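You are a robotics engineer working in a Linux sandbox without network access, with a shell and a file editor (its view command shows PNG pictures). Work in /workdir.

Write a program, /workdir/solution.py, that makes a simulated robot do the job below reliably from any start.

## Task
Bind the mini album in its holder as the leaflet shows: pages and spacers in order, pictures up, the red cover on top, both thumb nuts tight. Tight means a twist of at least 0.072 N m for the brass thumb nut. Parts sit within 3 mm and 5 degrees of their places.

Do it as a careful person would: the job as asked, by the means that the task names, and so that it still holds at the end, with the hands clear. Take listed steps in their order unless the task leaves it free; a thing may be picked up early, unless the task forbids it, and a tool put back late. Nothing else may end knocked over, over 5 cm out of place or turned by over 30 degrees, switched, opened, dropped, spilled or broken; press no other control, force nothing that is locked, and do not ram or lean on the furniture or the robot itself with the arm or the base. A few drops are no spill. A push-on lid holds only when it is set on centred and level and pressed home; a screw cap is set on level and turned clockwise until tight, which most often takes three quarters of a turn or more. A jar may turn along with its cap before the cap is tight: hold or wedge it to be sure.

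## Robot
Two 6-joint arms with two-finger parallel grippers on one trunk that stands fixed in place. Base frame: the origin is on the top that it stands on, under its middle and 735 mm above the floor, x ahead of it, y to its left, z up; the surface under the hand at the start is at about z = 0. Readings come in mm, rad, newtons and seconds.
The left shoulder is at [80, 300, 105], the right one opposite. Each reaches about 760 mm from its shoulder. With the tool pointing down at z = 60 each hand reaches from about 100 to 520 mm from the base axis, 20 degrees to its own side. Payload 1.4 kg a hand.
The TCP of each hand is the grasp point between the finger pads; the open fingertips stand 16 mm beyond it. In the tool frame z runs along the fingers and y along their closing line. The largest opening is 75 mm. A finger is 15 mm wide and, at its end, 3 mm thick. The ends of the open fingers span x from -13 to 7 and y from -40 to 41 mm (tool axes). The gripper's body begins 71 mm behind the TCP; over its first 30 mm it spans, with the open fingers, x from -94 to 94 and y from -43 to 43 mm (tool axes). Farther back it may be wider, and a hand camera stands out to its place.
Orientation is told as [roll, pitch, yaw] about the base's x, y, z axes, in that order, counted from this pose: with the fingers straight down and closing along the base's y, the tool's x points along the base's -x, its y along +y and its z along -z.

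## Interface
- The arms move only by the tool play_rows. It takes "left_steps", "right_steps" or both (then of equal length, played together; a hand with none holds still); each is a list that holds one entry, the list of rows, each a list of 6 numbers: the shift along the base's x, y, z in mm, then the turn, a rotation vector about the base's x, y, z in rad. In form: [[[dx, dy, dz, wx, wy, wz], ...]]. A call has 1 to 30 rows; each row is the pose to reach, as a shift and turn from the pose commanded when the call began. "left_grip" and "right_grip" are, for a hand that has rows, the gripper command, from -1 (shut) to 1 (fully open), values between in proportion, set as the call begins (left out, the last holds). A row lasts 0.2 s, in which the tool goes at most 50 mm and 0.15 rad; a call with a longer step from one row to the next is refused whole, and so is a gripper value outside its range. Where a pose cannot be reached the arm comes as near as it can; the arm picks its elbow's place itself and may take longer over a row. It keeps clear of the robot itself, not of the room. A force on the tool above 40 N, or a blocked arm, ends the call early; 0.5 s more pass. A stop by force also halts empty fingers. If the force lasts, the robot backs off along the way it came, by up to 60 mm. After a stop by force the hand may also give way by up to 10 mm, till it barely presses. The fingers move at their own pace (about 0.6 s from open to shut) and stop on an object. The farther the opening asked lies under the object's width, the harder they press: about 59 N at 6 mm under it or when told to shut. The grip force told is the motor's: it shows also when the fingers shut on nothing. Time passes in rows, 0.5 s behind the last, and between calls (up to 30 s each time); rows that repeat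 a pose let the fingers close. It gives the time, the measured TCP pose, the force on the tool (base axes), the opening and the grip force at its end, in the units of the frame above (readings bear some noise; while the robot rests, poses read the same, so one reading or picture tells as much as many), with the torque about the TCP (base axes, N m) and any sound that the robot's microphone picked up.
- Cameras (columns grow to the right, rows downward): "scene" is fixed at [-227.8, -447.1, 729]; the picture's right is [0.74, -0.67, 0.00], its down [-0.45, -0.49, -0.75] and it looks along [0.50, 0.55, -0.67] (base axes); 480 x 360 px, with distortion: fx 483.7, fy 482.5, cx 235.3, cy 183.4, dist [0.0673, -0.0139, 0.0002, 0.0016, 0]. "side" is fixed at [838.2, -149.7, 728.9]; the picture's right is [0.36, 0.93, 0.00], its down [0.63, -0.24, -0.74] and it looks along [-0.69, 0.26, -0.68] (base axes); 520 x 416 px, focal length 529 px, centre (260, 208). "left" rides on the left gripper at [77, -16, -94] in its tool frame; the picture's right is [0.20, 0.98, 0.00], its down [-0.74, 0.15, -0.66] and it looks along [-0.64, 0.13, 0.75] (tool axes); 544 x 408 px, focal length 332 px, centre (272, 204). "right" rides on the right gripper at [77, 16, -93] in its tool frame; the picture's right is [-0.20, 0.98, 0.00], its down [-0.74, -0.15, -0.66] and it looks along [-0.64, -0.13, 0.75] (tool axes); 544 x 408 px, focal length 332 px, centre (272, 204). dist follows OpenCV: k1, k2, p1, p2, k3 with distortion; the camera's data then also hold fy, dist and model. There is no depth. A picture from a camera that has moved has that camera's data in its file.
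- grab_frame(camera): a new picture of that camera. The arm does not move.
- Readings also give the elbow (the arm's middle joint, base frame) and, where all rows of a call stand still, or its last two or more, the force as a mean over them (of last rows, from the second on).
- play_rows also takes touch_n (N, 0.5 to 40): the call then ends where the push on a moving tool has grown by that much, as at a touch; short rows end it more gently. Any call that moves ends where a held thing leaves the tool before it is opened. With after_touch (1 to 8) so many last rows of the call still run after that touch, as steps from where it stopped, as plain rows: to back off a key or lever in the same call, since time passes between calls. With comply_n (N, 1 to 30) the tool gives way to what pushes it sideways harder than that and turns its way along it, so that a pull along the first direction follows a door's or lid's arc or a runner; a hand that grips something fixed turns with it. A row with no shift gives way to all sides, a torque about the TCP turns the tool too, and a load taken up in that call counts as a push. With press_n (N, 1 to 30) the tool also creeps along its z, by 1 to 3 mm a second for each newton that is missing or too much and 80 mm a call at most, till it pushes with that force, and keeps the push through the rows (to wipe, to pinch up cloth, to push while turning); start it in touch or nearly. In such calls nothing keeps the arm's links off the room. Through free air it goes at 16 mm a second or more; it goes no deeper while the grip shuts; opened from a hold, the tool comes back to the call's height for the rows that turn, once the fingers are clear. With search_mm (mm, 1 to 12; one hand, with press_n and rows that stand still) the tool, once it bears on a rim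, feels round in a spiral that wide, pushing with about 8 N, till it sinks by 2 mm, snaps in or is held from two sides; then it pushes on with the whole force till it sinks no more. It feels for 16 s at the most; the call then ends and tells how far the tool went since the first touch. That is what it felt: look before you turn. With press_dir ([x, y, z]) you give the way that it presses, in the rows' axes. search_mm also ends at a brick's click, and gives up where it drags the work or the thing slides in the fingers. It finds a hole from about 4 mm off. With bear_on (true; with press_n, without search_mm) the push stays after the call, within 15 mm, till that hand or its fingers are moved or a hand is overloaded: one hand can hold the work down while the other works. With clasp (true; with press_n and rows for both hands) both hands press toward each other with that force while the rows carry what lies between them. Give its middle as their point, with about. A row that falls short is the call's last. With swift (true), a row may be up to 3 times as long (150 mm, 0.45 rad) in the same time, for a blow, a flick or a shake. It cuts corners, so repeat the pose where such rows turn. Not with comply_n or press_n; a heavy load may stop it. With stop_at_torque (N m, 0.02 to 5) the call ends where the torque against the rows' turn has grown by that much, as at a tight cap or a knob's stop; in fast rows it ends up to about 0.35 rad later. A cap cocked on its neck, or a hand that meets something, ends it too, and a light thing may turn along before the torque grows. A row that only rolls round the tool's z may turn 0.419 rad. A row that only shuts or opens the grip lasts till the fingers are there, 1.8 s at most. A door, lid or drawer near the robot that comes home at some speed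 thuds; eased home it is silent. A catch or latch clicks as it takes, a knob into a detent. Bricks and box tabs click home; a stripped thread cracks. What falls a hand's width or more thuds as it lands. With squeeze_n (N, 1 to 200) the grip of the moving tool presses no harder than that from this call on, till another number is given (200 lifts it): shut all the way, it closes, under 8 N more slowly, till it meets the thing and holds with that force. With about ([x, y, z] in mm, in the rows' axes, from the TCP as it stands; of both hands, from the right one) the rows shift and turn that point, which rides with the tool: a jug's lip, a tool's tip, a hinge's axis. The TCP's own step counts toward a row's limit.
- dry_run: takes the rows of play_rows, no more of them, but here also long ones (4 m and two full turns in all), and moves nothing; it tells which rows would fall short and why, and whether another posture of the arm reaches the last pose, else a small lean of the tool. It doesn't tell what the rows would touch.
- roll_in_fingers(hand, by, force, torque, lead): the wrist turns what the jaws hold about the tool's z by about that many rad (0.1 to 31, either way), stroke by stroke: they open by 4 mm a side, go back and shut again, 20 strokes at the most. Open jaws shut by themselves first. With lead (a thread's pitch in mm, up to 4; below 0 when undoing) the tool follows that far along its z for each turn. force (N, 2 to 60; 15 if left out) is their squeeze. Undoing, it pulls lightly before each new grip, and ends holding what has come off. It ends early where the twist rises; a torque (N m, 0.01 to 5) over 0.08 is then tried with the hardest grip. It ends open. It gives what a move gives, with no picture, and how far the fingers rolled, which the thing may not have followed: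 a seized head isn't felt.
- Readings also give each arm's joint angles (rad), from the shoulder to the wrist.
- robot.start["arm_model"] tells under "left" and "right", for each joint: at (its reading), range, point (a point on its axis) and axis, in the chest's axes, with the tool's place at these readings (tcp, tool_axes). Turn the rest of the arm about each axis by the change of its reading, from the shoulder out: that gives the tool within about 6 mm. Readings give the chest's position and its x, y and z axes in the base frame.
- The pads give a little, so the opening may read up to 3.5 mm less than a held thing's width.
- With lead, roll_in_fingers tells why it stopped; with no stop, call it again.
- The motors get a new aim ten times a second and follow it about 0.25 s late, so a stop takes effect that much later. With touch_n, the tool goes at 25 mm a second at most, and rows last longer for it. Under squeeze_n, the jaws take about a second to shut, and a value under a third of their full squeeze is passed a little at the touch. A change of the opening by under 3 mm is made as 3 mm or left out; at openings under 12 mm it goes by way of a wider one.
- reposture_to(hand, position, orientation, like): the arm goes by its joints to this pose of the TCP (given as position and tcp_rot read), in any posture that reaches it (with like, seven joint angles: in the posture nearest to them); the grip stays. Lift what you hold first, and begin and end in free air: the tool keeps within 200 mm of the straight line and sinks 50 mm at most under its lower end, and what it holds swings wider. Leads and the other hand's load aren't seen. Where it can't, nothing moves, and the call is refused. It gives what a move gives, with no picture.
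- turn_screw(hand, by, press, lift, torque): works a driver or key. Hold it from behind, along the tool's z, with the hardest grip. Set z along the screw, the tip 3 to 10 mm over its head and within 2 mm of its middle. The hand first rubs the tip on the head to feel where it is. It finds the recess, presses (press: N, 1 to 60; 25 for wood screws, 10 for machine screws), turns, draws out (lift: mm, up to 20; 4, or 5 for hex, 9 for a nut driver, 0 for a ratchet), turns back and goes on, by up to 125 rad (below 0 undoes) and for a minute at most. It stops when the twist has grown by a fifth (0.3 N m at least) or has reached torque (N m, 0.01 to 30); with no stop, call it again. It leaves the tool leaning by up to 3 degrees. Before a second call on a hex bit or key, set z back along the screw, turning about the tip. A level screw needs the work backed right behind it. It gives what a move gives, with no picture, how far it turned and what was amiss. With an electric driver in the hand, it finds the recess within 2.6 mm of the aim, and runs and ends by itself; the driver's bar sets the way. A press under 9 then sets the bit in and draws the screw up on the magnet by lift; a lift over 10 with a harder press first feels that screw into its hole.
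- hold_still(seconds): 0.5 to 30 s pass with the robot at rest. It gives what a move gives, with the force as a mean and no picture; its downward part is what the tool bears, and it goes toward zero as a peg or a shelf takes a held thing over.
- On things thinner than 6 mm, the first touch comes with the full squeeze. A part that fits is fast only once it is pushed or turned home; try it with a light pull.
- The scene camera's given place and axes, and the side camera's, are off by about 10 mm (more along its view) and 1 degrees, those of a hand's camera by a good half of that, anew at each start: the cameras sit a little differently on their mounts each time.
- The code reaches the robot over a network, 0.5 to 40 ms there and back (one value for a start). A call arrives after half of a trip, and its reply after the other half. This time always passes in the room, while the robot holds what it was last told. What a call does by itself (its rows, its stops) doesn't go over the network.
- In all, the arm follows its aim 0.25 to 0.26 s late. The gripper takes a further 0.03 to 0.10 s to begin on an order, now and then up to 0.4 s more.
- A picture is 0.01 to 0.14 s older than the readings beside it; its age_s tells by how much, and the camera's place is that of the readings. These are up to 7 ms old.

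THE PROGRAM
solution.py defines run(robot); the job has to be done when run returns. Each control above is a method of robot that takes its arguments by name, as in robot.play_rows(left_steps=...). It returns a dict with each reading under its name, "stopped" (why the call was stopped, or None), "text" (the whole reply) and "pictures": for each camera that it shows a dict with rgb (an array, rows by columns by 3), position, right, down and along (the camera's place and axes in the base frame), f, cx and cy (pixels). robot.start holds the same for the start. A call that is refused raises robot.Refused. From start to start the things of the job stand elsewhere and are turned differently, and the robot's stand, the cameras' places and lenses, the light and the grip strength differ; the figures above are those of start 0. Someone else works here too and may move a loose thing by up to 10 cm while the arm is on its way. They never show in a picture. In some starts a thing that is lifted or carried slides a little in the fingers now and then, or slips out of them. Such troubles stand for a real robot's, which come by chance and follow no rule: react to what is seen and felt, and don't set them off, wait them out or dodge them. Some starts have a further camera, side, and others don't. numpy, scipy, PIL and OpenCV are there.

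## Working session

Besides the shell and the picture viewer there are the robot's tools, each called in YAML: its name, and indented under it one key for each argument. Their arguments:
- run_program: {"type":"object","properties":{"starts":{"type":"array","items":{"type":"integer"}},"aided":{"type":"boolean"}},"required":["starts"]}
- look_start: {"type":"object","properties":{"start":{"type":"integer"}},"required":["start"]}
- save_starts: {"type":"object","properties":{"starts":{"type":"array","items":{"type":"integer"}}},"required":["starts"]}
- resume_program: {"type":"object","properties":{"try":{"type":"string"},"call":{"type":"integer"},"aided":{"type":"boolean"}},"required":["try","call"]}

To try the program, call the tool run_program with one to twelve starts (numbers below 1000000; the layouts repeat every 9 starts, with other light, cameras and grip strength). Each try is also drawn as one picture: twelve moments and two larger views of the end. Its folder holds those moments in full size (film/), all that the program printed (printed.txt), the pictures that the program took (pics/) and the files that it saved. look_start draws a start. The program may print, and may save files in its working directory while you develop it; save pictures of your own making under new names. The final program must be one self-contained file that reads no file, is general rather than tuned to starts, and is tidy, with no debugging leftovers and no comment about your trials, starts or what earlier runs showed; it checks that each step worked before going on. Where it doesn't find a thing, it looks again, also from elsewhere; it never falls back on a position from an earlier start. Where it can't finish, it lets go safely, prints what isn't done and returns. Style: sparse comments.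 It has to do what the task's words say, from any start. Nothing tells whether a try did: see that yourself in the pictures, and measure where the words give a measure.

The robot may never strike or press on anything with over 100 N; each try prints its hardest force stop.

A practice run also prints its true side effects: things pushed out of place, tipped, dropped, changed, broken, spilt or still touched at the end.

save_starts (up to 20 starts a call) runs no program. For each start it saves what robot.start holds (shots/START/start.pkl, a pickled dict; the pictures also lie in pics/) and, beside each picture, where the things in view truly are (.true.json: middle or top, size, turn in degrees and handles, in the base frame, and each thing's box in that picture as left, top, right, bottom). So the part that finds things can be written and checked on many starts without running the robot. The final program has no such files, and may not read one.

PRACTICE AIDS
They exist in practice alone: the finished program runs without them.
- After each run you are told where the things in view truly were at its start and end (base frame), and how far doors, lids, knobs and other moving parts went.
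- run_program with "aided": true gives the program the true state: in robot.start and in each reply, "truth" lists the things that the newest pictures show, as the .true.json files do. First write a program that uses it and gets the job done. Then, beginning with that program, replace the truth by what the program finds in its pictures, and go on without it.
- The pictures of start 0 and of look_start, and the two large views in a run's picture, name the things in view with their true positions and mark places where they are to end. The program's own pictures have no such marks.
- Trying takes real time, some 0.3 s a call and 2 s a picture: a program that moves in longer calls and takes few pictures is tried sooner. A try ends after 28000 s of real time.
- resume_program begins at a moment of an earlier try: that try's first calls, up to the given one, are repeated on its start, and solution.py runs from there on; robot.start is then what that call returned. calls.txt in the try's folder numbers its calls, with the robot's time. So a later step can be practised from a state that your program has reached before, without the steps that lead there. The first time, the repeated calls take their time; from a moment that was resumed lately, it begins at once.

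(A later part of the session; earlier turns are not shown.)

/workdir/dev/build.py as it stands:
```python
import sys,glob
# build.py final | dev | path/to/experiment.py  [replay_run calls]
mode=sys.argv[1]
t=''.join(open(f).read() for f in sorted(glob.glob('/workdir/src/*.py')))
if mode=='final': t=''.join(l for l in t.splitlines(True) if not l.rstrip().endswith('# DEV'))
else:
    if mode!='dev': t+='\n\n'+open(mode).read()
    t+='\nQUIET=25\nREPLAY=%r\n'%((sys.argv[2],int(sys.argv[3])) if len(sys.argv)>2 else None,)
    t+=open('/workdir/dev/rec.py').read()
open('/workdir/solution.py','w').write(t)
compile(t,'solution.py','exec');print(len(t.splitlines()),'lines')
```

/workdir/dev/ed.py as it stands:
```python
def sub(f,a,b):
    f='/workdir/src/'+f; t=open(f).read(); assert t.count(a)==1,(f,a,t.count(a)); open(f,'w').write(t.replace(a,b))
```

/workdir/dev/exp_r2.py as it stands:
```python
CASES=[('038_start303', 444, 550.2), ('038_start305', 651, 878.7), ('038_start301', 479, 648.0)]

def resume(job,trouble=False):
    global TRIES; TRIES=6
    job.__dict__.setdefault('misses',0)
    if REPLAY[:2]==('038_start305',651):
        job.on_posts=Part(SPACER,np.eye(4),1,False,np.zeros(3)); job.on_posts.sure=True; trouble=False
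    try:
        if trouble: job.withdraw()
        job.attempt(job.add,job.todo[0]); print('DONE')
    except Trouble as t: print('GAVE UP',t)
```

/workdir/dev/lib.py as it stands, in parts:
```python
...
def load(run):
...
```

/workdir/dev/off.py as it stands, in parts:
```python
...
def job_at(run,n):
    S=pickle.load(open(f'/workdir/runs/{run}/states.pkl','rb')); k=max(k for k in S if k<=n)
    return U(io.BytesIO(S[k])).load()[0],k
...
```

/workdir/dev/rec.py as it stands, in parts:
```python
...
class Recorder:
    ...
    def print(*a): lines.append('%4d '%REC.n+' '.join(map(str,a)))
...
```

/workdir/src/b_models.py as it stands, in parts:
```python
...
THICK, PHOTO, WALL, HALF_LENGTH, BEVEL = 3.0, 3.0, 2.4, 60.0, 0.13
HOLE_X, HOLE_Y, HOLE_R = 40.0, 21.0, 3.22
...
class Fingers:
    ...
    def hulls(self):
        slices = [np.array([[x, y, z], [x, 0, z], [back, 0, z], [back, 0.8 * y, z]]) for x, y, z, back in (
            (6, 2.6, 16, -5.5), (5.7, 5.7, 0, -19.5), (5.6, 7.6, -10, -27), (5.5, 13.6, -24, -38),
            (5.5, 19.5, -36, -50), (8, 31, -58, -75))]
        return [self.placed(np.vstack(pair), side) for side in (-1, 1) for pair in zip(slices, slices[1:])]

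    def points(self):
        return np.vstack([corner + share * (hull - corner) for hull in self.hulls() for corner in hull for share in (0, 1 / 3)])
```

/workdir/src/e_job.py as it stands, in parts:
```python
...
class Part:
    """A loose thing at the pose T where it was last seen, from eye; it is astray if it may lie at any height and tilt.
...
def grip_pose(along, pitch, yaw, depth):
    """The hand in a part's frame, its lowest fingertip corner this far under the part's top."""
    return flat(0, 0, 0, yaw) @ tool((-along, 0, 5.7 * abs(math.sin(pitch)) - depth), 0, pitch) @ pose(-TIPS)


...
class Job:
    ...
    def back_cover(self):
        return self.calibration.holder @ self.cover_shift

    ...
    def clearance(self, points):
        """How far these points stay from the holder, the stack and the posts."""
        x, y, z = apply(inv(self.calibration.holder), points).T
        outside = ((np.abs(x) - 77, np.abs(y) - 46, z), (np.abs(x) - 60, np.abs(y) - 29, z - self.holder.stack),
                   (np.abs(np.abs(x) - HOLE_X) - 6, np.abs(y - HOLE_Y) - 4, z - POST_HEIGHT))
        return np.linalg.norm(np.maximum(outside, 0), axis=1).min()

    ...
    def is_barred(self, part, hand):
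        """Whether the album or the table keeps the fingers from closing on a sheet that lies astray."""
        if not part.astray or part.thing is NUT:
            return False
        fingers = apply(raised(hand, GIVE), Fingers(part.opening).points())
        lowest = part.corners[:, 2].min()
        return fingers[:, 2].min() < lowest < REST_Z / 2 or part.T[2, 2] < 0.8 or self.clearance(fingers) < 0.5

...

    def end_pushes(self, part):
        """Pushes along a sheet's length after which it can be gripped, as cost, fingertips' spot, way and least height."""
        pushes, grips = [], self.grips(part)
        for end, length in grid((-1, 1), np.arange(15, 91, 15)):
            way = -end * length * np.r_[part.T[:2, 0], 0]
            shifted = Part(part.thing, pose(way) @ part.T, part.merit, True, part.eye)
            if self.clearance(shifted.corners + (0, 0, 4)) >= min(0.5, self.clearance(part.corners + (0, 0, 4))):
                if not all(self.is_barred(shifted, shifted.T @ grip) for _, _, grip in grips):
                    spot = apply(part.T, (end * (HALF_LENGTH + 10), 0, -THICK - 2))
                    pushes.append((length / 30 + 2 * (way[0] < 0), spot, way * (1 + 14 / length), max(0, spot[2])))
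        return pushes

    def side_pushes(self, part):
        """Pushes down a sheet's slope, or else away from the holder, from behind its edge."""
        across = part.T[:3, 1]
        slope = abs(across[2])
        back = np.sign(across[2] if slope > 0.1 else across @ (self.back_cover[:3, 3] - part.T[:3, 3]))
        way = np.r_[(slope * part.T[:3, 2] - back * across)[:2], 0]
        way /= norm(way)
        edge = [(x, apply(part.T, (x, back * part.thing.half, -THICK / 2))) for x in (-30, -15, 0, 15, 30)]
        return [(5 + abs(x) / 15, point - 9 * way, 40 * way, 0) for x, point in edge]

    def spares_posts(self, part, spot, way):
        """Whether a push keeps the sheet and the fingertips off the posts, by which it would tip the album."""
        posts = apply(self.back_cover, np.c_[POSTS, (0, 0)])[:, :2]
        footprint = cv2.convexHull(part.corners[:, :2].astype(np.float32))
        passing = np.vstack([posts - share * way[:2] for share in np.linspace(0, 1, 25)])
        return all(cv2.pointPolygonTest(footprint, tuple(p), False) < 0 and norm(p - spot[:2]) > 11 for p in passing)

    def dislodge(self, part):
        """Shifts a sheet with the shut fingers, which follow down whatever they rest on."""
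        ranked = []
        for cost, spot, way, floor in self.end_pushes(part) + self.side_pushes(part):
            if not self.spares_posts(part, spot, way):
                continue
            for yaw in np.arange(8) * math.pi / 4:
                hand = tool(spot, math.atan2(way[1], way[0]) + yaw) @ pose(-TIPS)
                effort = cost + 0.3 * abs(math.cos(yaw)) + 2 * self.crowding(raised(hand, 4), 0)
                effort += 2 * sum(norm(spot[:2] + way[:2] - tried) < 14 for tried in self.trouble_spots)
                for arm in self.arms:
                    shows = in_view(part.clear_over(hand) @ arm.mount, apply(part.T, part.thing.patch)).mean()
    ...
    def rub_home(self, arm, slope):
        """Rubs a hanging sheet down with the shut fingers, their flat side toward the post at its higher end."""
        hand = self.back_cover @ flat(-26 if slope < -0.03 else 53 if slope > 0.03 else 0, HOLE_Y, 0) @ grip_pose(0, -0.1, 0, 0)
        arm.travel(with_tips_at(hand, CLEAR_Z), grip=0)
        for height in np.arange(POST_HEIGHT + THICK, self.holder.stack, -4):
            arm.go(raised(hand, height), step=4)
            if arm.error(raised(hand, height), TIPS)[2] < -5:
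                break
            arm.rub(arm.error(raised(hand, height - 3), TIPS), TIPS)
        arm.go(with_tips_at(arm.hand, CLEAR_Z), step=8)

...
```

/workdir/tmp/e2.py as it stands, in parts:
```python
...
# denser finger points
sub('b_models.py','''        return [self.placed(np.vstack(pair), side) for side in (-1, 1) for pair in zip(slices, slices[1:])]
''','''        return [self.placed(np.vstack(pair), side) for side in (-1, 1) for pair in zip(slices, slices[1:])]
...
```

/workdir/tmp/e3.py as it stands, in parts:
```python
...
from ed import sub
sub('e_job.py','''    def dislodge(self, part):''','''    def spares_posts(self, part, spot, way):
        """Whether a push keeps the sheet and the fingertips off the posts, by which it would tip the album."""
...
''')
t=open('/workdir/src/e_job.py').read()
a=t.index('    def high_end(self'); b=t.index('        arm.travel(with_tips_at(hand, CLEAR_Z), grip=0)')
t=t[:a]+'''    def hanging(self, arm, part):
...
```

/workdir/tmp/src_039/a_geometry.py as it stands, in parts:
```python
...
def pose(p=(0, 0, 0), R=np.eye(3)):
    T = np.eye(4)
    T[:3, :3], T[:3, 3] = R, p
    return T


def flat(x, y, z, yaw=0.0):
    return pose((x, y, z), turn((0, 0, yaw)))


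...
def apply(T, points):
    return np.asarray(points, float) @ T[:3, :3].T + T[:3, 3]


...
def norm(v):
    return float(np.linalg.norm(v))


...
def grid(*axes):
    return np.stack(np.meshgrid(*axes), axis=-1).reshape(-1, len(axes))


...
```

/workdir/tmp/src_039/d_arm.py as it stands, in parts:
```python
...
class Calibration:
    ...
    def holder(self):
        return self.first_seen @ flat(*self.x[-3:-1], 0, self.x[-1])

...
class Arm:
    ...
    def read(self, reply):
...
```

```bash
cd /workdir; sed -n '/^ 457/,/^ 474/p' runs/040_start303/out.txt | grep dragging | cut -c1-80 | head -16; echo; sed -n '/^ 721/,/^ 739/p' runs/040_start303/out.txt | grep dragging | cut -c1-80 | head -16; cd dev; python3 - <<'EOF'
from off import *
job,k=job_at('038_start303',445); print(job.calibration.holder[:3,3],job.holder.stack)
L=pickle.load(open('/workdir/runs/040_start303/log.pkl','rb')); n=0
for e in L[1:]:
    if e[0]=='note':
        if e[1]=='resume': n=e[2]['n']
        if e[1]=='part' and n<560: print(n,'reloc %.2f'%e[2]['merit'],e[2]['fit']['T'][:3,3],e[2]['fit']['T'][:3,2])
        continue
    n+=1
    if e[0]=='grab_frame' and n in range(445,456): print(n,[t for t in e[2]['truth'] if 'pink' in t['name']][:1])
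EOF
```

```text
 461      dragging [231.4  57.3  29.9] [-0.1 -0.2  1.9]
 462      dragging [230.8  56.7  29. ] [ 0.3 -2.6  7.4]
 463      dragging [230.7  56.9  28.8] [ 0.9 -2.1  8.5]
 464      dragging [230.3  56.4  29.1] [-0.3 -1.2  7. ]
 465      dragging [229.6  56.   29.2] [-1.1  3.2  5.2]
 466      dragging [229.   55.7  28.9] [-1.1  5.5  4.2]
 467      dragging [228.7  54.9  29.1] [-1.9  5.2  2.8]
 468      dragging [228.7  52.6  29. ] [-0.7  5.5  3.3]
 469      dragging [228.   49.8  28.9] [-0.2  5.2  2.9]
 470      dragging [227.8  48.3  28.9] [-1.   5.4  3.2]
 471      dragging [227.6  46.8  28.8] [-1.1  6.5  2.7]
 472      dragging [228.5  25.9  24.1] [-0.3  4.  -0.3]
 473      dragging [229.2  20.4  21.3] [-1.1  2.9 -0.8]
 474      dragging [230.1  17.5  17.6] [-0.7  3.2 -0.3]

 725      dragging [349.4  43.7  27.1] [0.3 0.5 2.4]
 726      dragging [348.8  45.3  23.2] [-0.9  0.6  2.4]
 727      dragging [349.2  44.2  20.5] [-0.3 -1.   0.5]
 728      dragging [349.4  44.8  17.5] [ 0.1 -0.9  2. ]
 729      dragging [348.2  43.5  12.8] [-1.9  3.6  0.2]
 730      dragging [351.1  37.9  10.6] [-1.4  3.  -0.8]
 731      dragging [350.3  33.8   7.8] [-2.8  3.8  0.1]
 732      dragging [349.5  30.4   5.6] [-3.   4.2 -0.4]
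 733      dragging [350.1  26.6   3.1] [-3.3  3.9 -0.5]
 734      dragging [350.8  23.1   1.7] [-2.9  4.4 -0.5]
 735      dragging [349.7  18.7   1.4] [-2.9  3.9  0. ]
 736      dragging [349.   15.3   1. ] [-2.7  3.4 -0.3]
 737      dragging [348.7  11.9   2.5] [-2.4  4.1 -1.2]
 738      dragging [349.2   8.7   1.8] [-3.1  3.4 -1.2]
 739      dragging [348.4   5.6   1.8] [-3.5  4.2  0.2]
[255.82  77.12  17.  ] 12.0
451 [{'name': 'pink album page', 'centre': [216.0, 28.0, 15.0], 'size': [58.0, 120.0, 6.0], 'yaw': -90.0, 'tilt': 24, 'foot_top_z': [0.0, 29.0]}]
455 [{'name': 'pink album page', 'centre': [216.0, 28.0, 15.0], 'size': [58.0, 120.0, 6.0], 'yaw': -90.0, 'tilt': 24, 'foot_top_z': [0.0, 29.0]}]
459 reloc 0.97 [229.37  20.85  14.32] [-0.02 -0.39  0.92]
515 reloc 0.84 [228.06  24.23  11.88] [-0.02 -0.39  0.92]
517 reloc 0.97 [228.78  26.09  12.81] [-0.02 -0.4   0.91]
525 reloc 0.96 [227.69  25.82  12.16] [-0.01 -0.4   0.92]
531 reloc 0.97 [227.78  25.65  11.84] [-0.01 -0.4   0.92]
537 reloc 0.96 [227.41  25.85  11.83] [-0.01 -0.4   0.92]
553 reloc 0.95 [229.14  20.46  14.42] [-0.02 -0.39  0.92]
```

```bash
cd /workdir; cat > tmp/e4.py <<'EOF'
import sys; sys.path.insert(0,'/workdir/dev')
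from ed import sub
t=open('/workdir/src/e_job.py').read()
a=t.index('    def end_pushes(self'); b=t.index('    def spares_posts(self')
t=t[:a]+'''    def side_pushes(self, part):
        """Pushes down a sheet's slope, or else away from the holder, as cost, fingertips' spot, way and least height."""
        across = part.T[:3, 1]
        slope = abs(across[2])
        back = np.sign(across[2] if slope > 0.1 else across @ (self.back_cover[:3, 3] - part.T[:3, 3]))
        way = np.r_[(slope * part.T[:3, 2] - back * across)[:2], 0]
        way /= norm(way)
        edge = [(x, apply(part.T, (x, back * part.thing.half, -THICK / 2))) for x in (-15, 0, 15)]
        return [(5 + abs(x) / 15, point - 9 * way, 40 * way, 0) for x, point in edge]

    def has_room_behind(self, part):
        return any(self.clearance([spot]) > 5 for _, spot, _, _ in self.side_pushes(part))

    def end_pushes(self, part):
        """Pushes along a sheet's length after which it can be gripped, or at least pushed from its side."""
        pushes, grips = [], self.grips(part)
        for end, length in grid((-1, 1), np.arange(15, 106, 15)):
            way = -end * length * np.r_[part.T[:2, 0], 0]
            shifted = Part(part.thing, pose(way) @ part.T, part.merit, True, part.eye)
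            if self.clearance(shifted.corners + (0, 0, 4)) < min(0.5, self.clearance(part.corners + (0, 0, 4))):
                continue
            frees = not all(self.is_barred(shifted, shifted.T @ grip) for _, _, grip in grips)
            if frees or self.has_room_behind(shifted) and not self.has_room_behind(part):
                spot = apply(part.T, (end * (HALF_LENGTH + 10), 0, -THICK - 2))
                pushes.append((length / 30 + 2 * (way[0] < 0) + 2 * (not frees), spot, way * (1 + 14 / length), max(0, spot[2])))
        return pushes

'''+t[b:]
open('/workdir/src/e_job.py','w').write(t)
sub('e_job.py','''                pushes.append((length / 30 + 2 * (way[0] < 0) + 2 * (not frees), spot, way * (1 + 14 / length), max(0, spot[2])))
''','''                cost = length / 30 + 2 * (way[0] < 0) + 2 * (not frees)
                pushes.append((cost, spot, way * (1 + 14 / length), max(0, spot[2])))
''')
sub('e_job.py','''        hand = self.back_cover @ flat(-26 if slope < -0.03 else 53 if slope > 0.03 else 0, HOLE_Y, 0) @ grip_pose(0, -0.1, 0, 0)
''','''        x = -26 if slope < -0.03 else 53 if slope > 0.03 else 0
        hand = self.back_cover @ flat(x, HOLE_Y, 0) @ grip_pose(0, -0.1, 0, 0)
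''')
sub('b_models.py','''        return np.vstack([corner + share * (hull - corner) for hull in self.hulls() for corner in hull for share in (0, 1 / 3)])''',
'''        return np.vstack([(2 * corner + hull) / 3 for hull in self.hulls() for corner in hull])''')
EOF
python3 tmp/e4.py; awk 'length>126 && !/# DEV/ {print FILENAME": "FNR": "length}' src/*.py; python3 dev/build.py dev/exp_r2.py; cd dev; python3 - <<'EOF'
from off import *
for run,n in (('038_start303',459),('038_start303',790),('038_start301',503),('035_start209',622),('038_start305',667)):
    job,k=job_at(run,n)
    T=[e[2]['T'] for e in pickle.load(open(f'/workdir/runs/{run}/log.pkl','rb')) if e[0]=='note' and e[1]=='spot' and k<e[2]['n']<=n and e[2]['merit']>.8 and e[2]['thing']==job.todo[0].name]
    if not T: continue
    p=Part(job.todo[0],T[-1],1,True,np.zeros(3))
    print(run,n,p.T[:3,3],p.T[:3,2],job.has_room_behind(p),[(round(float(c),1),round(w[0]),job.spares_posts(p,s,w)) for c,s,w,f in job.end_pushes(p)][:5],[job.spares_posts(p,s,w) for c,s,w,f in job.side_pushes(p)])
EOF
```

```text
1689 lines
038_start303 459 [229.58  20.74  13.94] [-0.02 -0.4   0.92] False [(7.5, -119, True)] [True, True, True]
038_start303 790 [237.93 125.42   6.65] [-0.04  0.23  0.97] False [(2.5, -29, False), (3.0, -44, False), (1.5, 59, False), (3.5, -59, False), (2.0, 74, False)] [False, False, False]
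038_start301 503 [262.01  31.33   9.2 ] [-0.07 -0.29  0.96] False [(0.5, 29, True), (1.0, 44, True), (1.5, 59, True), (2.0, 74, True), (4.0, -74, True)] [True, True, True]
038_start305 667 [269.99 101.94  17.58] [ 0.02 -0.93  0.36] True [] [False, False, False]
```

```bash
cd /workdir; python3 - <<'EOF'
import sys; sys.path.insert(0,'/workdir/dev')
from ed import sub
sub('e_job.py','''        pushes, grips = [], self.grips(part)
''','''        pushes, grips, inner = [], self.grips(part), part.thing.half - 7
        core = apply(part.T, grid(np.linspace(-HALF_LENGTH, HALF_LENGTH, 7), (-inner, inner), [4]))
''')
sub('e_job.py','''            if self.clearance(shifted.corners + (0, 0, 4)) < min(0.5, self.clearance(part.corners + (0, 0, 4))):''','''            if self.clearance(core + way) < min(0.5, self.clearance(core)):''')
EOF
python3 dev/build.py dev/exp_r2.py; cd dev; python3 - <<'EOF'
from off import *
for run,n in (('038_start303',459),('038_start303',790),('038_start301',503),('038_start307',138)):
    job,k=job_at(run,n)
    T=[(e[2]['merit'],e[2]['T']) for e in pickle.load(open(f'/workdir/runs/{run}/log.pkl','rb')) if e[0]=='note' and e[1]=='spot' and k<e[2]['n']<=n and e[2]['thing']==job.todo[0].name and e[2]['T'][2,2]>.75]
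    p=Part(job.todo[0],max(T,key=lambda t:t[0])[1],1,True,np.zeros(3))
    print(run,n,p.T[:3,3],p.T[:3,2],job.has_room_behind(p),[(round(float(c),1),round(w[0]),job.spares_posts(p,s,w)) for c,s,w,f in job.end_pushes(p)][:5],[job.spares_posts(p,s,w) for c,s,w,f in job.side_pushes(p)])
EOF
```

```text
1690 lines
038_start303 459 [229.78  19.64  14.24] [-0.02 -0.37  0.93] False [(5.0, -44, True), (5.5, -59, True), (6.0, -74, True), (4.5, 89, True), (6.5, -89, True)] [True, True, True]
038_start303 790 [233.   130.24  19.63] [0.02 0.56 0.83] False [(5.0, -44, True), (5.5, -59, True), (6.0, -74, True), (4.5, 89, True), (6.5, -89, True)] [False, True, True]
038_start301 503 [262.01  31.55   8.06] [-0.03  0.07  1.  ] False [(0.5, 29, True), (1.0, 44, True), (1.5, 59, True), (2.0, 74, True), (2.5, 89, True)] [True, True, True]
038_start307 138 [245.26  -3.14   2.25] [-0.02  0.01  1.  ] False [(2.5, -29, True), (3.0, -44, True), (1.5, 59, True), (3.5, -59, True), (2.0, 74, True)] [True, True, True]
```

resume_program:
  try: "038_start305"
  call: 651
  aided: true

```text
start 305: the program ran to its end; ended at 1329 s after 373 calls; force stops 0; side effects: none; picture: runs/043_start305/film.png
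truly, at the start (base frame, mm): blue album page middle [199.0, -140.0, 12.0], turned -76.0 degrees; chipboard spacer middle [316.0, 282.0, 11.0], turned 4.0 degrees; yellow album page middle [211.0, 415.0, 12.0], turned -93.0 degrees; chipboard spacer middle [339.0, -63.0, 11.0], turned -27.0 degrees; pink album page middle [177.0, -55.0, 12.0], turned -76.0 degrees; chipboard spacer middle [362.0, 285.0, 11.0], turned 4.0 degrees; green album page middle [200.0, 239.0, 12.0], turned -93.0 degrees; chipboard spacer middle [380.0, -84.0, 11.0], turned -27.0 degrees; white title page middle [205.0, 327.0, 11.0], turned -93.0 degrees; album front cover middle [221.0, -225.0, 11.0], turned -76.0 degrees; brass thumb nut middle [261.0, 156.0, 6.0], turned -90.0 degrees; brass thumb nut middle [386.0, 52.0, 6.0], turned -125.0 degrees; spacer rest middle [339.0, 284.0, 5.0], turned 4.0 degrees; album leaflet middle [526.0, 264.0, 133.0], turned -88.0 degrees; letter t type block middle [549.0, -223.0, 12.0], turned 3.0 degrees; wood furniture strip middle [492.0, -155.0, 6.0], turned 90.0 degrees
truly, at the end (base frame, mm): blue album page middle [242.0, 85.0, 20.0], turned -89.0 degrees; chipboard spacer middle [316.0, 283.0, 11.0], turned 4.0 degrees; yellow album page middle [242.0, 85.0, 26.0], turned -89.0 degrees; pink album page middle [241.0, 84.0, 32.0], turned -90.0 degrees; chipboard spacer middle [242.0, 106.0, 42.0], turned 89.0 degrees; green album page middle [200.0, 239.0, 12.0], turned -93.0 degrees; white title page middle [205.0, 329.0, 11.0], turned -94.0 degrees; album front cover middle [221.0, -225.0, 11.0], turned -76.0 degrees; brass thumb nut middle [214.0, 104.0, 37.0], turned -66.0 degrees; brass thumb nut middle [386.0, 52.0, 6.0], turned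 -125.0 degrees; album back cover middle [242.0, 85.0, 36.0], turned -90.0 degrees; page rest middle [199.0, -140.0, 5.0], turned -76.0 degrees; spacer rest middle [365.0, -81.0, 5.0], turned -29.0 degrees; spacer rest middle [339.0, 284.0, 5.0], turned 4.0 degrees; page rest middle [205.0, 327.0, 5.0], turned -93.0 degrees; wood furniture strip middle [492.0, -155.0, 6.0], turned 90.0 degrees
hrough 0 0
 891 Setback: the spacer is not in its place.
 895 spacer left [240.8 102.6  43.4] [-8.   0.  -2.8] pitch -0.1 cost 2.07 crowding 0.13 normal [13.6  0.5 99.1]
 905 The spacer has shifted in the fingers.
 920   through 0 0
 948 Setback: the spacer is not in its place.
 952 spacer left [241.  103.5  42.9] [-8.   0.  -2.8] pitch -0.1 cost 2.22 crowding 0.29 normal [13.4  1.  99.1]
 996   through 0 0
1024 Setback: the spacer is not in its place.
1024 GAVE UP the spacer is not in its place 
cpu 28
```

resume_program:
  try: "038_start303"
  call: 444
  aided: true

```text
start 303: the program ran to its end; ended at 1003 s after 311 calls; force stops 0; side effects: none; picture: runs/044_start303/film.png
truly, at the start (base frame, mm): blue album page middle [218.0, -129.0, 12.0], turned -78.0 degrees; chipboard spacer middle [314.0, 248.0, 11.0], turned 17.0 degrees; yellow album page middle [182.0, 397.0, 12.0], turned -89.0 degrees; chipboard spacer middle [337.0, -90.0, 11.0], turned -12.0 degrees; pink album page middle [200.0, -43.0, 12.0], turned -78.0 degrees; chipboard spacer middle [358.0, 261.0, 11.0], turned 17.0 degrees; green album page middle [185.0, 221.0, 12.0], turned -89.0 degrees; chipboard spacer middle [382.0, -100.0, 11.0], turned -12.0 degrees; white title page middle [183.0, 309.0, 11.0], turned -89.0 degrees; album front cover middle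 [237.0, -215.0, 11.0], turned -78.0 degrees; brass thumb nut middle [386.0, 101.0, 6.0], turned -78.0 degrees; brass thumb nut middle [361.0, 40.0, 6.0], turned -78.0 degrees; spacer rest middle [336.0, 255.0, 5.0], turned 17.0 degrees; album leaflet middle [525.0, 217.0, 133.0], turned -94.0 degrees; letter t type block middle [549.0, -223.0, 12.0], turned 3.0 degrees; wood furniture strip middle [492.0, -155.0, 6.0], turned 90.0 degrees
truly, at the end (base frame, mm): blue album page middle [242.0, 86.0, 20.0], turned -90.0 degrees; chipboard spacer middle [241.0, 106.0, 22.0], turned 90.0 degrees; yellow album page middle [241.0, 86.0, 26.0], turned -90.0 degrees; chipboard spacer middle [337.0, -92.0, 11.0], turned -12.0 degrees; pink album page middle [242.0, 85.0, 32.0], turned -90.0 degrees; chipboard spacer middle [242.0, 106.0, 28.0], turned -91.0 degrees; green album page middle [186.0, 222.0, 12.0], turned -88.0 degrees; chipboard spacer middle [383.0, -101.0, 11.0], turned -12.0 degrees; white title page middle [184.0, 309.0, 11.0], turned -89.0 degrees; album front cover middle [237.0, -218.0, 11.0], turned -78.0 degrees; brass thumb nut middle [386.0, 101.0, 6.0], turned -78.0 degrees; brass thumb nut middle [388.0, 55.0, 6.0], turned -78.0 degrees; album back cover middle [242.0, 85.0, 36.0], turned -90.0 degrees; spacer rest middle [336.0, 255.0, 5.0], turned 17.0 degrees; page rest middle [219.0, -133.0, 5.0], turned -78.0 degrees; page rest middle [184.0, 310.0, 5.0], turned -89.0 degrees
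he pink page could not be gripped where it lay.
 515 Setback: the pink page could not be gripped where it lay.
 586 Setback: the pink page could not be gripped where it lay.
 633 pink page left [342.3 -13.    3. ] [ 8.   0.  -2.8] pitch -0.1 cost 4.57 crowding 0.0 normal [ -1.2   1.2 100. ]
 657 Setback: the fingers do not get round the pink page.
 705 pink page left [344.5 -12.9   3. ] [-24.    0.   -2.8] pitch -0.1 cost 5.46 crowding 3.01 normal [  0.2   0.9 100. ]
 751   through 0 0
 755 DONE 
cpu 147
```

```bash
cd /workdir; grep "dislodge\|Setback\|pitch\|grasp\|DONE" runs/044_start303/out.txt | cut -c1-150
```

```text
 457    dislodge left 8.715765626678444 [229.5  21.1  13.6] normal [ -1.5 -39.9  91.7] at [159.6  25.1   8.7] way [89.  -2.6  0. ] yaw -1.599506293814
 488 Setback: the pink page could not be gripped where it lay.
 500    dislodge left 8.20036126055264 [318.   12.6  13. ] normal [ -1.3 -31.9  94.8] at [248.2  16.9   8.2] way [29.  -1.1  0. ] yaw -1.6090366210058
 515 Setback: the pink page could not be gripped where it lay.
 567    dislodge left 0 [344.5   6.9  12.1] normal [ -0.3 -29.1  95.7] at [345.3  44.   19.1] way [ -0.9 -40.    0. ] yaw -2.3783635022304552
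 586 Setback: the pink page could not be gripped where it lay.
 633 pink page left [342.3 -13.    3. ] [ 8.   0.  -2.8] pitch -0.1 cost 4.57 crowding 0.0 normal [ -1.2   1.2 100. ]
 657    grasp error [ 0.6  2.  -6.4 11.7 -2.2 -0.2]
 657 Setback: the fingers do not get round the pink page.
 705 pink page left [344.5 -12.9   3. ] [-24.    0.   -2.8] pitch -0.1 cost 5.46 crowding 3.01 normal [  0.2   0.9 100. ]
 729    grasp error [ 0.7  0.4 -2.1 -1.4 -1.2 -0.2]
 755 DONE
```

```bash
cd /workdir; python3 dev/build.py final; python3 -m pyflakes solution.py 2>&1 | head -5; grep -n "DEV\|robot.note\|checkpoint\|truth\|open(" solution.py; grep -n "print(" solution.py | cut -c1-140; grep -n "  # \|^ *# " solution.py | cut -c1-140; cp solution.py tmp/solution_045.py; rm -rf tmp/src_045; cp -r src tmp/src_045
```

```text
1596 lines
python3.13: No module named pyflakes
1178:                print(f"The {thing.name} has shifted in the fingers.")
1523:        print(f"A thumb nut is down and was twisted with about {twist:.2f} N m.")
1569:                print(f"Setback: {trouble}.")
1591:        print("The album is bound and both thumb nuts are tight.")
1593:        print(f"Stopped because {trouble}. Not done:", ", ".join(thing.name for thing in job.todo) or "clearing the hands")
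127:# ---------------------------------------------------------------- shapes of the things
128:# An outline is an array of edge samples: point (3), direction (3), is-a-thin-line, curve number.
293:# ---------------------------------------------------------------- vision
295:# Each colour: hue and its tolerance in degrees, least and greatest saturation.
508:# ---------------------------------------------------------------- arms
787:# ---------------------------------------------------------------- the job
879:    # The holder
945:    # Finding the parts
1000:        # In a glare, a coloured page looks white.
1044:    # Picking up
1076:            # Held crosswise, the gripper's long body keeps off the leaflet.
1220:    # Freeing a sheet that the fingers cannot get round
1291:    # Threading
1434:    # Nuts
1526:    # The whole
```

run_program:
  starts: [212,213,214,215]

```text
start 212: the program ran to its end; ended at 1151 s after 762 calls; force stops 0; side effects: none; picture: runs/045_start212/film.png
truly, at the start (base frame, mm): blue album page middle [170.0, -140.0, 12.0], turned -83.0 degrees; chipboard spacer middle [324.0, 231.0, 11.0], turned -1.0 degrees; yellow album page middle [235.0, 403.0, 12.0], turned -95.0 degrees; chipboard spacer middle [322.0, -117.0, 11.0], turned 25.0 degrees; pink album page middle [159.0, -53.0, 12.0], turned -83.0 degrees; chipboard spacer middle [370.0, 230.0, 11.0], turned -1.0 degrees; green album page middle [219.0, 228.0, 12.0], turned -95.0 degrees; chipboard spacer middle [364.0, -97.0, 11.0], turned 25.0 degrees; white title page middle [227.0, 315.0, 11.0], turned -95.0 degrees; album front cover middle [181.0, -228.0, 11.0], turned -83.0 degrees; brass thumb nut middle [382.0, 125.0, 6.0], turned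 -65.0 degrees; brass thumb nut middle [358.0, 60.0, 6.0], turned -64.0 degrees; spacer rest middle [347.0, 231.0, 5.0], turned -1.0 degrees; album leaflet middle [524.0, 231.0, 133.0], turned -95.0 degrees; letter t type block middle [549.0, -223.0, 12.0], turned 3.0 degrees; page rest middle [227.0, 315.0, 5.0], turned -95.0 degrees
truly, at the end (base frame, mm): blue album page middle [242.0, 85.0, 20.0], turned -91.0 degrees; chipboard spacer middle [242.0, 106.0, 21.0], turned 89.0 degrees; yellow album page middle [242.0, 84.0, 26.0], turned -91.0 degrees; chipboard spacer middle [242.0, 106.0, 39.0], turned -91.0 degrees; pink album page middle [242.0, 85.0, 32.0], turned -91.0 degrees; chipboard spacer middle [242.0, 106.0, 27.0], turned 89.0 degrees; green album page middle [241.0, 85.0, 38.0], turned -91.0 degrees; chipboard spacer middle [242.0, 106.0, 33.0], turned 89.0 degrees; white title page middle [242.0, 85.0, 42.0], turned -90.0 degrees; album front cover middle [242.0, 85.0, 45.0], turned -91.0 degrees; brass thumb nut middle [202.0, 106.0, 52.0], turned -55.0 degrees; brass thumb nut middle [282.0, 106.0, 52.0], turned -106.0 degrees; page rest middle [227.0, 315.0, 5.0], turned -95.0 degrees; spacer rest middle [347.0, 231.0, 5.0], turned -1.0 degrees; album leaflet middle [524.0, 231.0, 133.0], turned -95.0 degrees; spacer rest middle [343.0, -107.0, 5.0], turned 25.0 degrees
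The spacer has shifted in the fingers.
The title page has shifted in the fingers.
A thumb nut is down and was twisted with about 0.20 N m.
A thumb nut is down and was twisted with about 0.16 N m.
The album is bound and both thumb nuts are tight.

start 213: the program ran to its end; ended at 1162 s after 806 calls; force stops 0; side effects: none; picture: runs/045_start213/film.png
truly, at the start (base frame, mm): blue album page middle [218.0, -129.0, 12.0], turned -78.0 degrees; chipboard spacer middle [314.0, 248.0, 11.0], turned 17.0 degrees; yellow album page middle [182.0, 397.0, 12.0], turned -89.0 degrees; chipboard spacer middle [337.0, -90.0, 11.0], turned -12.0 degrees; pink album page middle [200.0, -43.0, 12.0], turned -78.0 degrees; chipboard spacer middle [358.0, 261.0, 11.0], turned 17.0 degrees; green album page middle [185.0, 221.0, 12.0], turned -89.0 degrees; chipboard spacer middle [382.0, -100.0, 11.0], turned -12.0 degrees; white title page middle [183.0, 309.0, 11.0], turned -89.0 degrees; album front cover middle [237.0, -215.0, 11.0], turned -78.0 degrees; brass thumb nut middle [386.0, 101.0, 6.0], turned -78.0 degrees; brass thumb nut middle [361.0, 40.0, 6.0], turned -78.0 degrees; spacer rest middle [336.0, 255.0, 5.0], turned 17.0 degrees; album leaflet middle [525.0, 217.0, 133.0], turned -94.0 degrees; letter t type block middle [549.0, -223.0, 12.0], turned 3.0 degrees; wood furniture strip middle [492.0, -155.0, 6.0], turned 90.0 degrees
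truly, at the end (base frame, mm): blue album page middle [242.0, 85.0, 20.0], turned -91.0 degrees; chipboard spacer middle [242.0, 106.0, 27.0], turned 89.0 degrees; yellow album page middle [242.0, 85.0, 26.0], turned -91.0 degrees; chipboard spacer middle [242.0, 106.0, 33.0], turned -91.0 degrees; pink album page middle [242.0, 86.0, 32.0], turned -91.0 degrees; chipboard spacer middle [242.0, 106.0, 21.0], turned 89.0 degrees; green album page middle [241.0, 85.0, 38.0], turned -91.0 degrees; chipboard spacer middle [242.0, 106.0, 39.0], turned -91.0 degrees; white title page middle [241.0, 85.0, 42.0], turned -91.0 degrees; album front cover middle [241.0, 85.0, 45.0], turned -91.0 degrees; brass thumb nut middle [282.0, 106.0, 52.0], turned 76.0 degrees; brass thumb nut middle [202.0, 106.0, 52.0], turned -41.0 degrees; spacer rest middle [336.0, 255.0, 5.0], turned 17.0 degrees; page rest middle [183.0, 309.0, 5.0], turned -89.0 degrees; page rest middle [218.0, -129.0, 5.0], turned -78.0 degrees; spacer rest middle [359.0, -95.0, 5.0], turned -12.0 degrees
Setback: the left arm stopped short.
A thumb nut is down and was twisted with about 0.16 N m.
A thumb nut is down and was twisted with about 0.17 N m.
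The album is bound and both thumb nuts are tight.

start 214: the program ran to its end; ended at 1994 s after 1545 calls; force stops 0; side effects: none; picture: runs/045_start214/film.png
truly, at the start (base frame, mm): blue album page middle [181.0, -117.0, 12.0], turned -80.0 degrees; chipboard spacer middle [377.0, 278.0, 11.0], turned 17.0 degrees; yellow album page middle [269.0, 387.0, 12.0], turned -91.0 degrees; chipboard spacer middle [415.0, -65.0, 11.0], turned 2.0 degrees; pink album page middle [165.0, -31.0, 12.0], turned -80.0 degrees; chipboard spacer middle [421.0, 291.0, 11.0], turned 17.0 degrees; green album page middle [267.0, 211.0, 12.0], turned -91.0 degrees; chipboard spacer middle [461.0, -64.0, 11.0], turned 2.0 degrees; white title page middle [268.0, 299.0, 11.0], turned -91.0 degrees; album front cover middle [197.0, -204.0, 11.0], turned -80.0 degrees; brass thumb nut middle [410.0, 105.0, 6.0], turned -75.0 degrees; brass thumb nut middle [321.0, -7.0, 6.0], turned -122.0 degrees; spacer rest middle [399.0, 284.0, 5.0], turned 17.0 degrees; album leaflet middle [568.0, 317.0, 133.0], turned -91.0 degrees; page rest middle [268.0, 299.0, 5.0], turned -91.0 degrees; wood furniture strip middle [542.0, -155.0, 6.0], turned 90.0 degrees
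truly, at the end (base frame, mm): blue album page middle [293.0, 85.0, 20.0], turned -90.0 degrees; chipboard spacer middle [293.0, 106.0, 21.0], turned 90.0 degrees; yellow album page middle [292.0, 84.0, 26.0], turned -90.0 degrees; chipboard spacer middle [293.0, 105.0, 27.0], turned -90.0 degrees; pink album page middle [292.0, 85.0, 32.0], turned -90.0 degrees; chipboard spacer middle [293.0, 106.0, 33.0], turned 90.0 degrees; green album page middle [292.0, 85.0, 38.0], turned -90.0 degrees; chipboard spacer middle [292.0, 105.0, 39.0], turned -90.0 degrees; white title page middle [292.0, 85.0, 42.0], turned -90.0 degrees; album front cover middle [292.0, 85.0, 45.0], turned -90.0 degrees; brass thumb nut middle [252.0, 106.0, 52.0], turned -55.0 degrees; brass thumb nut middle [332.0, 106.0, 52.0], turned -152.0 degrees; page rest middle [268.0, 299.0, 5.0], turned -91.0 degrees; spacer rest middle [399.0, 285.0, 5.0], turned 17.0 degrees; album leaflet middle [568.0, 317.0, 133.0], turned -91.0 degrees; album back cover middle [292.0, 85.0, 35.0], turned -90.0 degrees
The yellow page has shifted in the fingers.
Setback: the spacer does not go onto the posts.
Setback: the spacer does not go onto the posts.
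A thumb nut is down and was twisted with about 0.17 N m.
A thumb nut is down and was twisted with about 0.15 N m.
The album is bound and both thumb nuts are tight.

start 215: the program ran to its end; ended at 1216 s after 844 calls; force stops 0; side effects: none; picture: runs/045_start215/film.png
truly, at the start (base frame, mm): blue album page middle [199.0, -140.0, 12.0], turned -76.0 degrees; chipboard spacer middle [316.0, 282.0, 11.0], turned 4.0 degrees; yellow album page middle [211.0, 415.0, 12.0], turned -93.0 degrees; chipboard spacer middle [339.0, -63.0, 11.0], turned -27.0 degrees; pink album page middle [177.0, -55.0, 12.0], turned -76.0 degrees; chipboard spacer middle [362.0, 285.0, 11.0], turned 4.0 degrees; green album page middle [200.0, 239.0, 12.0], turned -93.0 degrees; chipboard spacer middle [380.0, -84.0, 11.0], turned -27.0 degrees; white title page middle [205.0, 327.0, 11.0], turned -93.0 degrees; album front cover middle [221.0, -225.0, 11.0], turned -76.0 degrees; brass thumb nut middle [261.0, 156.0, 6.0], turned -90.0 degrees; brass thumb nut middle [386.0, 52.0, 6.0], turned -125.0 degrees; spacer rest middle [339.0, 284.0, 5.0], turned 4.0 degrees; album leaflet middle [526.0, 264.0, 133.0], turned -88.0 degrees; letter t type block middle [549.0, -223.0, 12.0], turned 3.0 degrees; wood furniture strip middle [492.0, -155.0, 6.0], turned 90.0 degrees
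truly, at the end (base frame, mm): blue album page middle [242.0, 85.0, 20.0], turned -90.0 degrees; chipboard spacer middle [242.0, 106.0, 27.0], turned 89.0 degrees; yellow album page middle [241.0, 85.0, 26.0], turned -91.0 degrees; chipboard spacer middle [241.0, 106.0, 33.0], turned -90.0 degrees; pink album page middle [241.0, 85.0, 32.0], turned -90.0 degrees; chipboard spacer middle [241.0, 107.0, 21.0], turned 89.0 degrees; green album page middle [241.0, 85.0, 38.0], turned -90.0 degrees; chipboard spacer middle [241.0, 106.0, 39.0], turned -90.0 degrees; white title page middle [241.0, 86.0, 42.0], turned -90.0 degrees; album front cover middle [241.0, 85.0, 45.0], turned -91.0 degrees; brass thumb nut middle [282.0, 106.0, 52.0], turned 70.0 degrees; brass thumb nut middle [202.0, 106.0, 52.0], turned 72.0 degrees; spacer rest middle [339.0, 284.0, 5.0], turned 4.0 degrees; page rest middle [205.0, 327.0, 5.0], turned -93.0 degrees; album leaflet middle [526.0, 264.0, 133.0], turned -88.0 degrees; page rest middle [199.0, -140.0, 5.0], turned -76.0 degrees
A thumb nut is down and was twisted with about 0.18 N m.
Setback: the left arm stopped short.
Setback: the left arm stopped short.
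A thumb nut is down and was twisted with about 0.16 N m.
The album is bound and both thumb nuts are tight.
```

```bash
cd /workdir && cmp solution.py tmp/solution_045.py && echo same && wc solution.py && ls runs | tail -12 && for s in 212 213 214 215; do echo "== $s"; cat runs/045_start$s/printed.txt | tail -20; done
```

```text
same
 1596 10266 81941 solution.py
038_start307
039_start210
039_start211
040_start303
041_start301
042_start305
043_start305
044_start303
045_start212
045_start213
045_start214
045_start215
== 212
The spacer has shifted in the fingers.
The title page has shifted in the fingers.
A thumb nut is down and was twisted with about 0.20 N m.
A thumb nut is down and was twisted with about 0.16 N m.
The album is bound and both thumb nuts are tight.
== 213
Setback: the left arm stopped short.
A thumb nut is down and was twisted with about 0.16 N m.
A thumb nut is down and was twisted with about 0.17 N m.
The album is bound and both thumb nuts are tight.
== 214
The yellow page has shifted in the fingers.
Setback: the spacer does not go onto the posts.
Setback: the spacer does not go onto the posts.
A thumb nut is down and was twisted with about 0.17 N m.
A thumb nut is down and was twisted with about 0.15 N m.
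The album is bound and both thumb nuts are tight.
== 215
A thumb nut is down and was twisted with about 0.18 N m.
Setback: the left arm stopped short.
Setback: the left arm stopped short.
A thumb nut is down and was twisted with about 0.16 N m.
The album is bound and both thumb nuts are tight.
```

```bash
cd /workdir && ls runs/045_start215 && grep -n -i -E "stop|left the|slip|thud" runs/045_start215/calls.txt | head -20; echo; grep -n -i -E "stop|left the|slip|thud" runs/045_start213/calls.txt | head; head -5 runs/045_start213/calls.txt; wc -l runs/045_start21*/calls.txt
```

```text
calls.txt
film
film.png
pics
printed.txt
solution.py

1 2.2 s play_rows
2 2.2 s grab_frame
3 4.2 s play_rows
4 4.2 s grab_frame
5 6.6 s play_rows
  762 runs/045_start212/calls.txt
  806 runs/045_start213/calls.txt
 1545 runs/045_start214/calls.txt
  844 runs/045_start215/calls.txt
 3957 total
```

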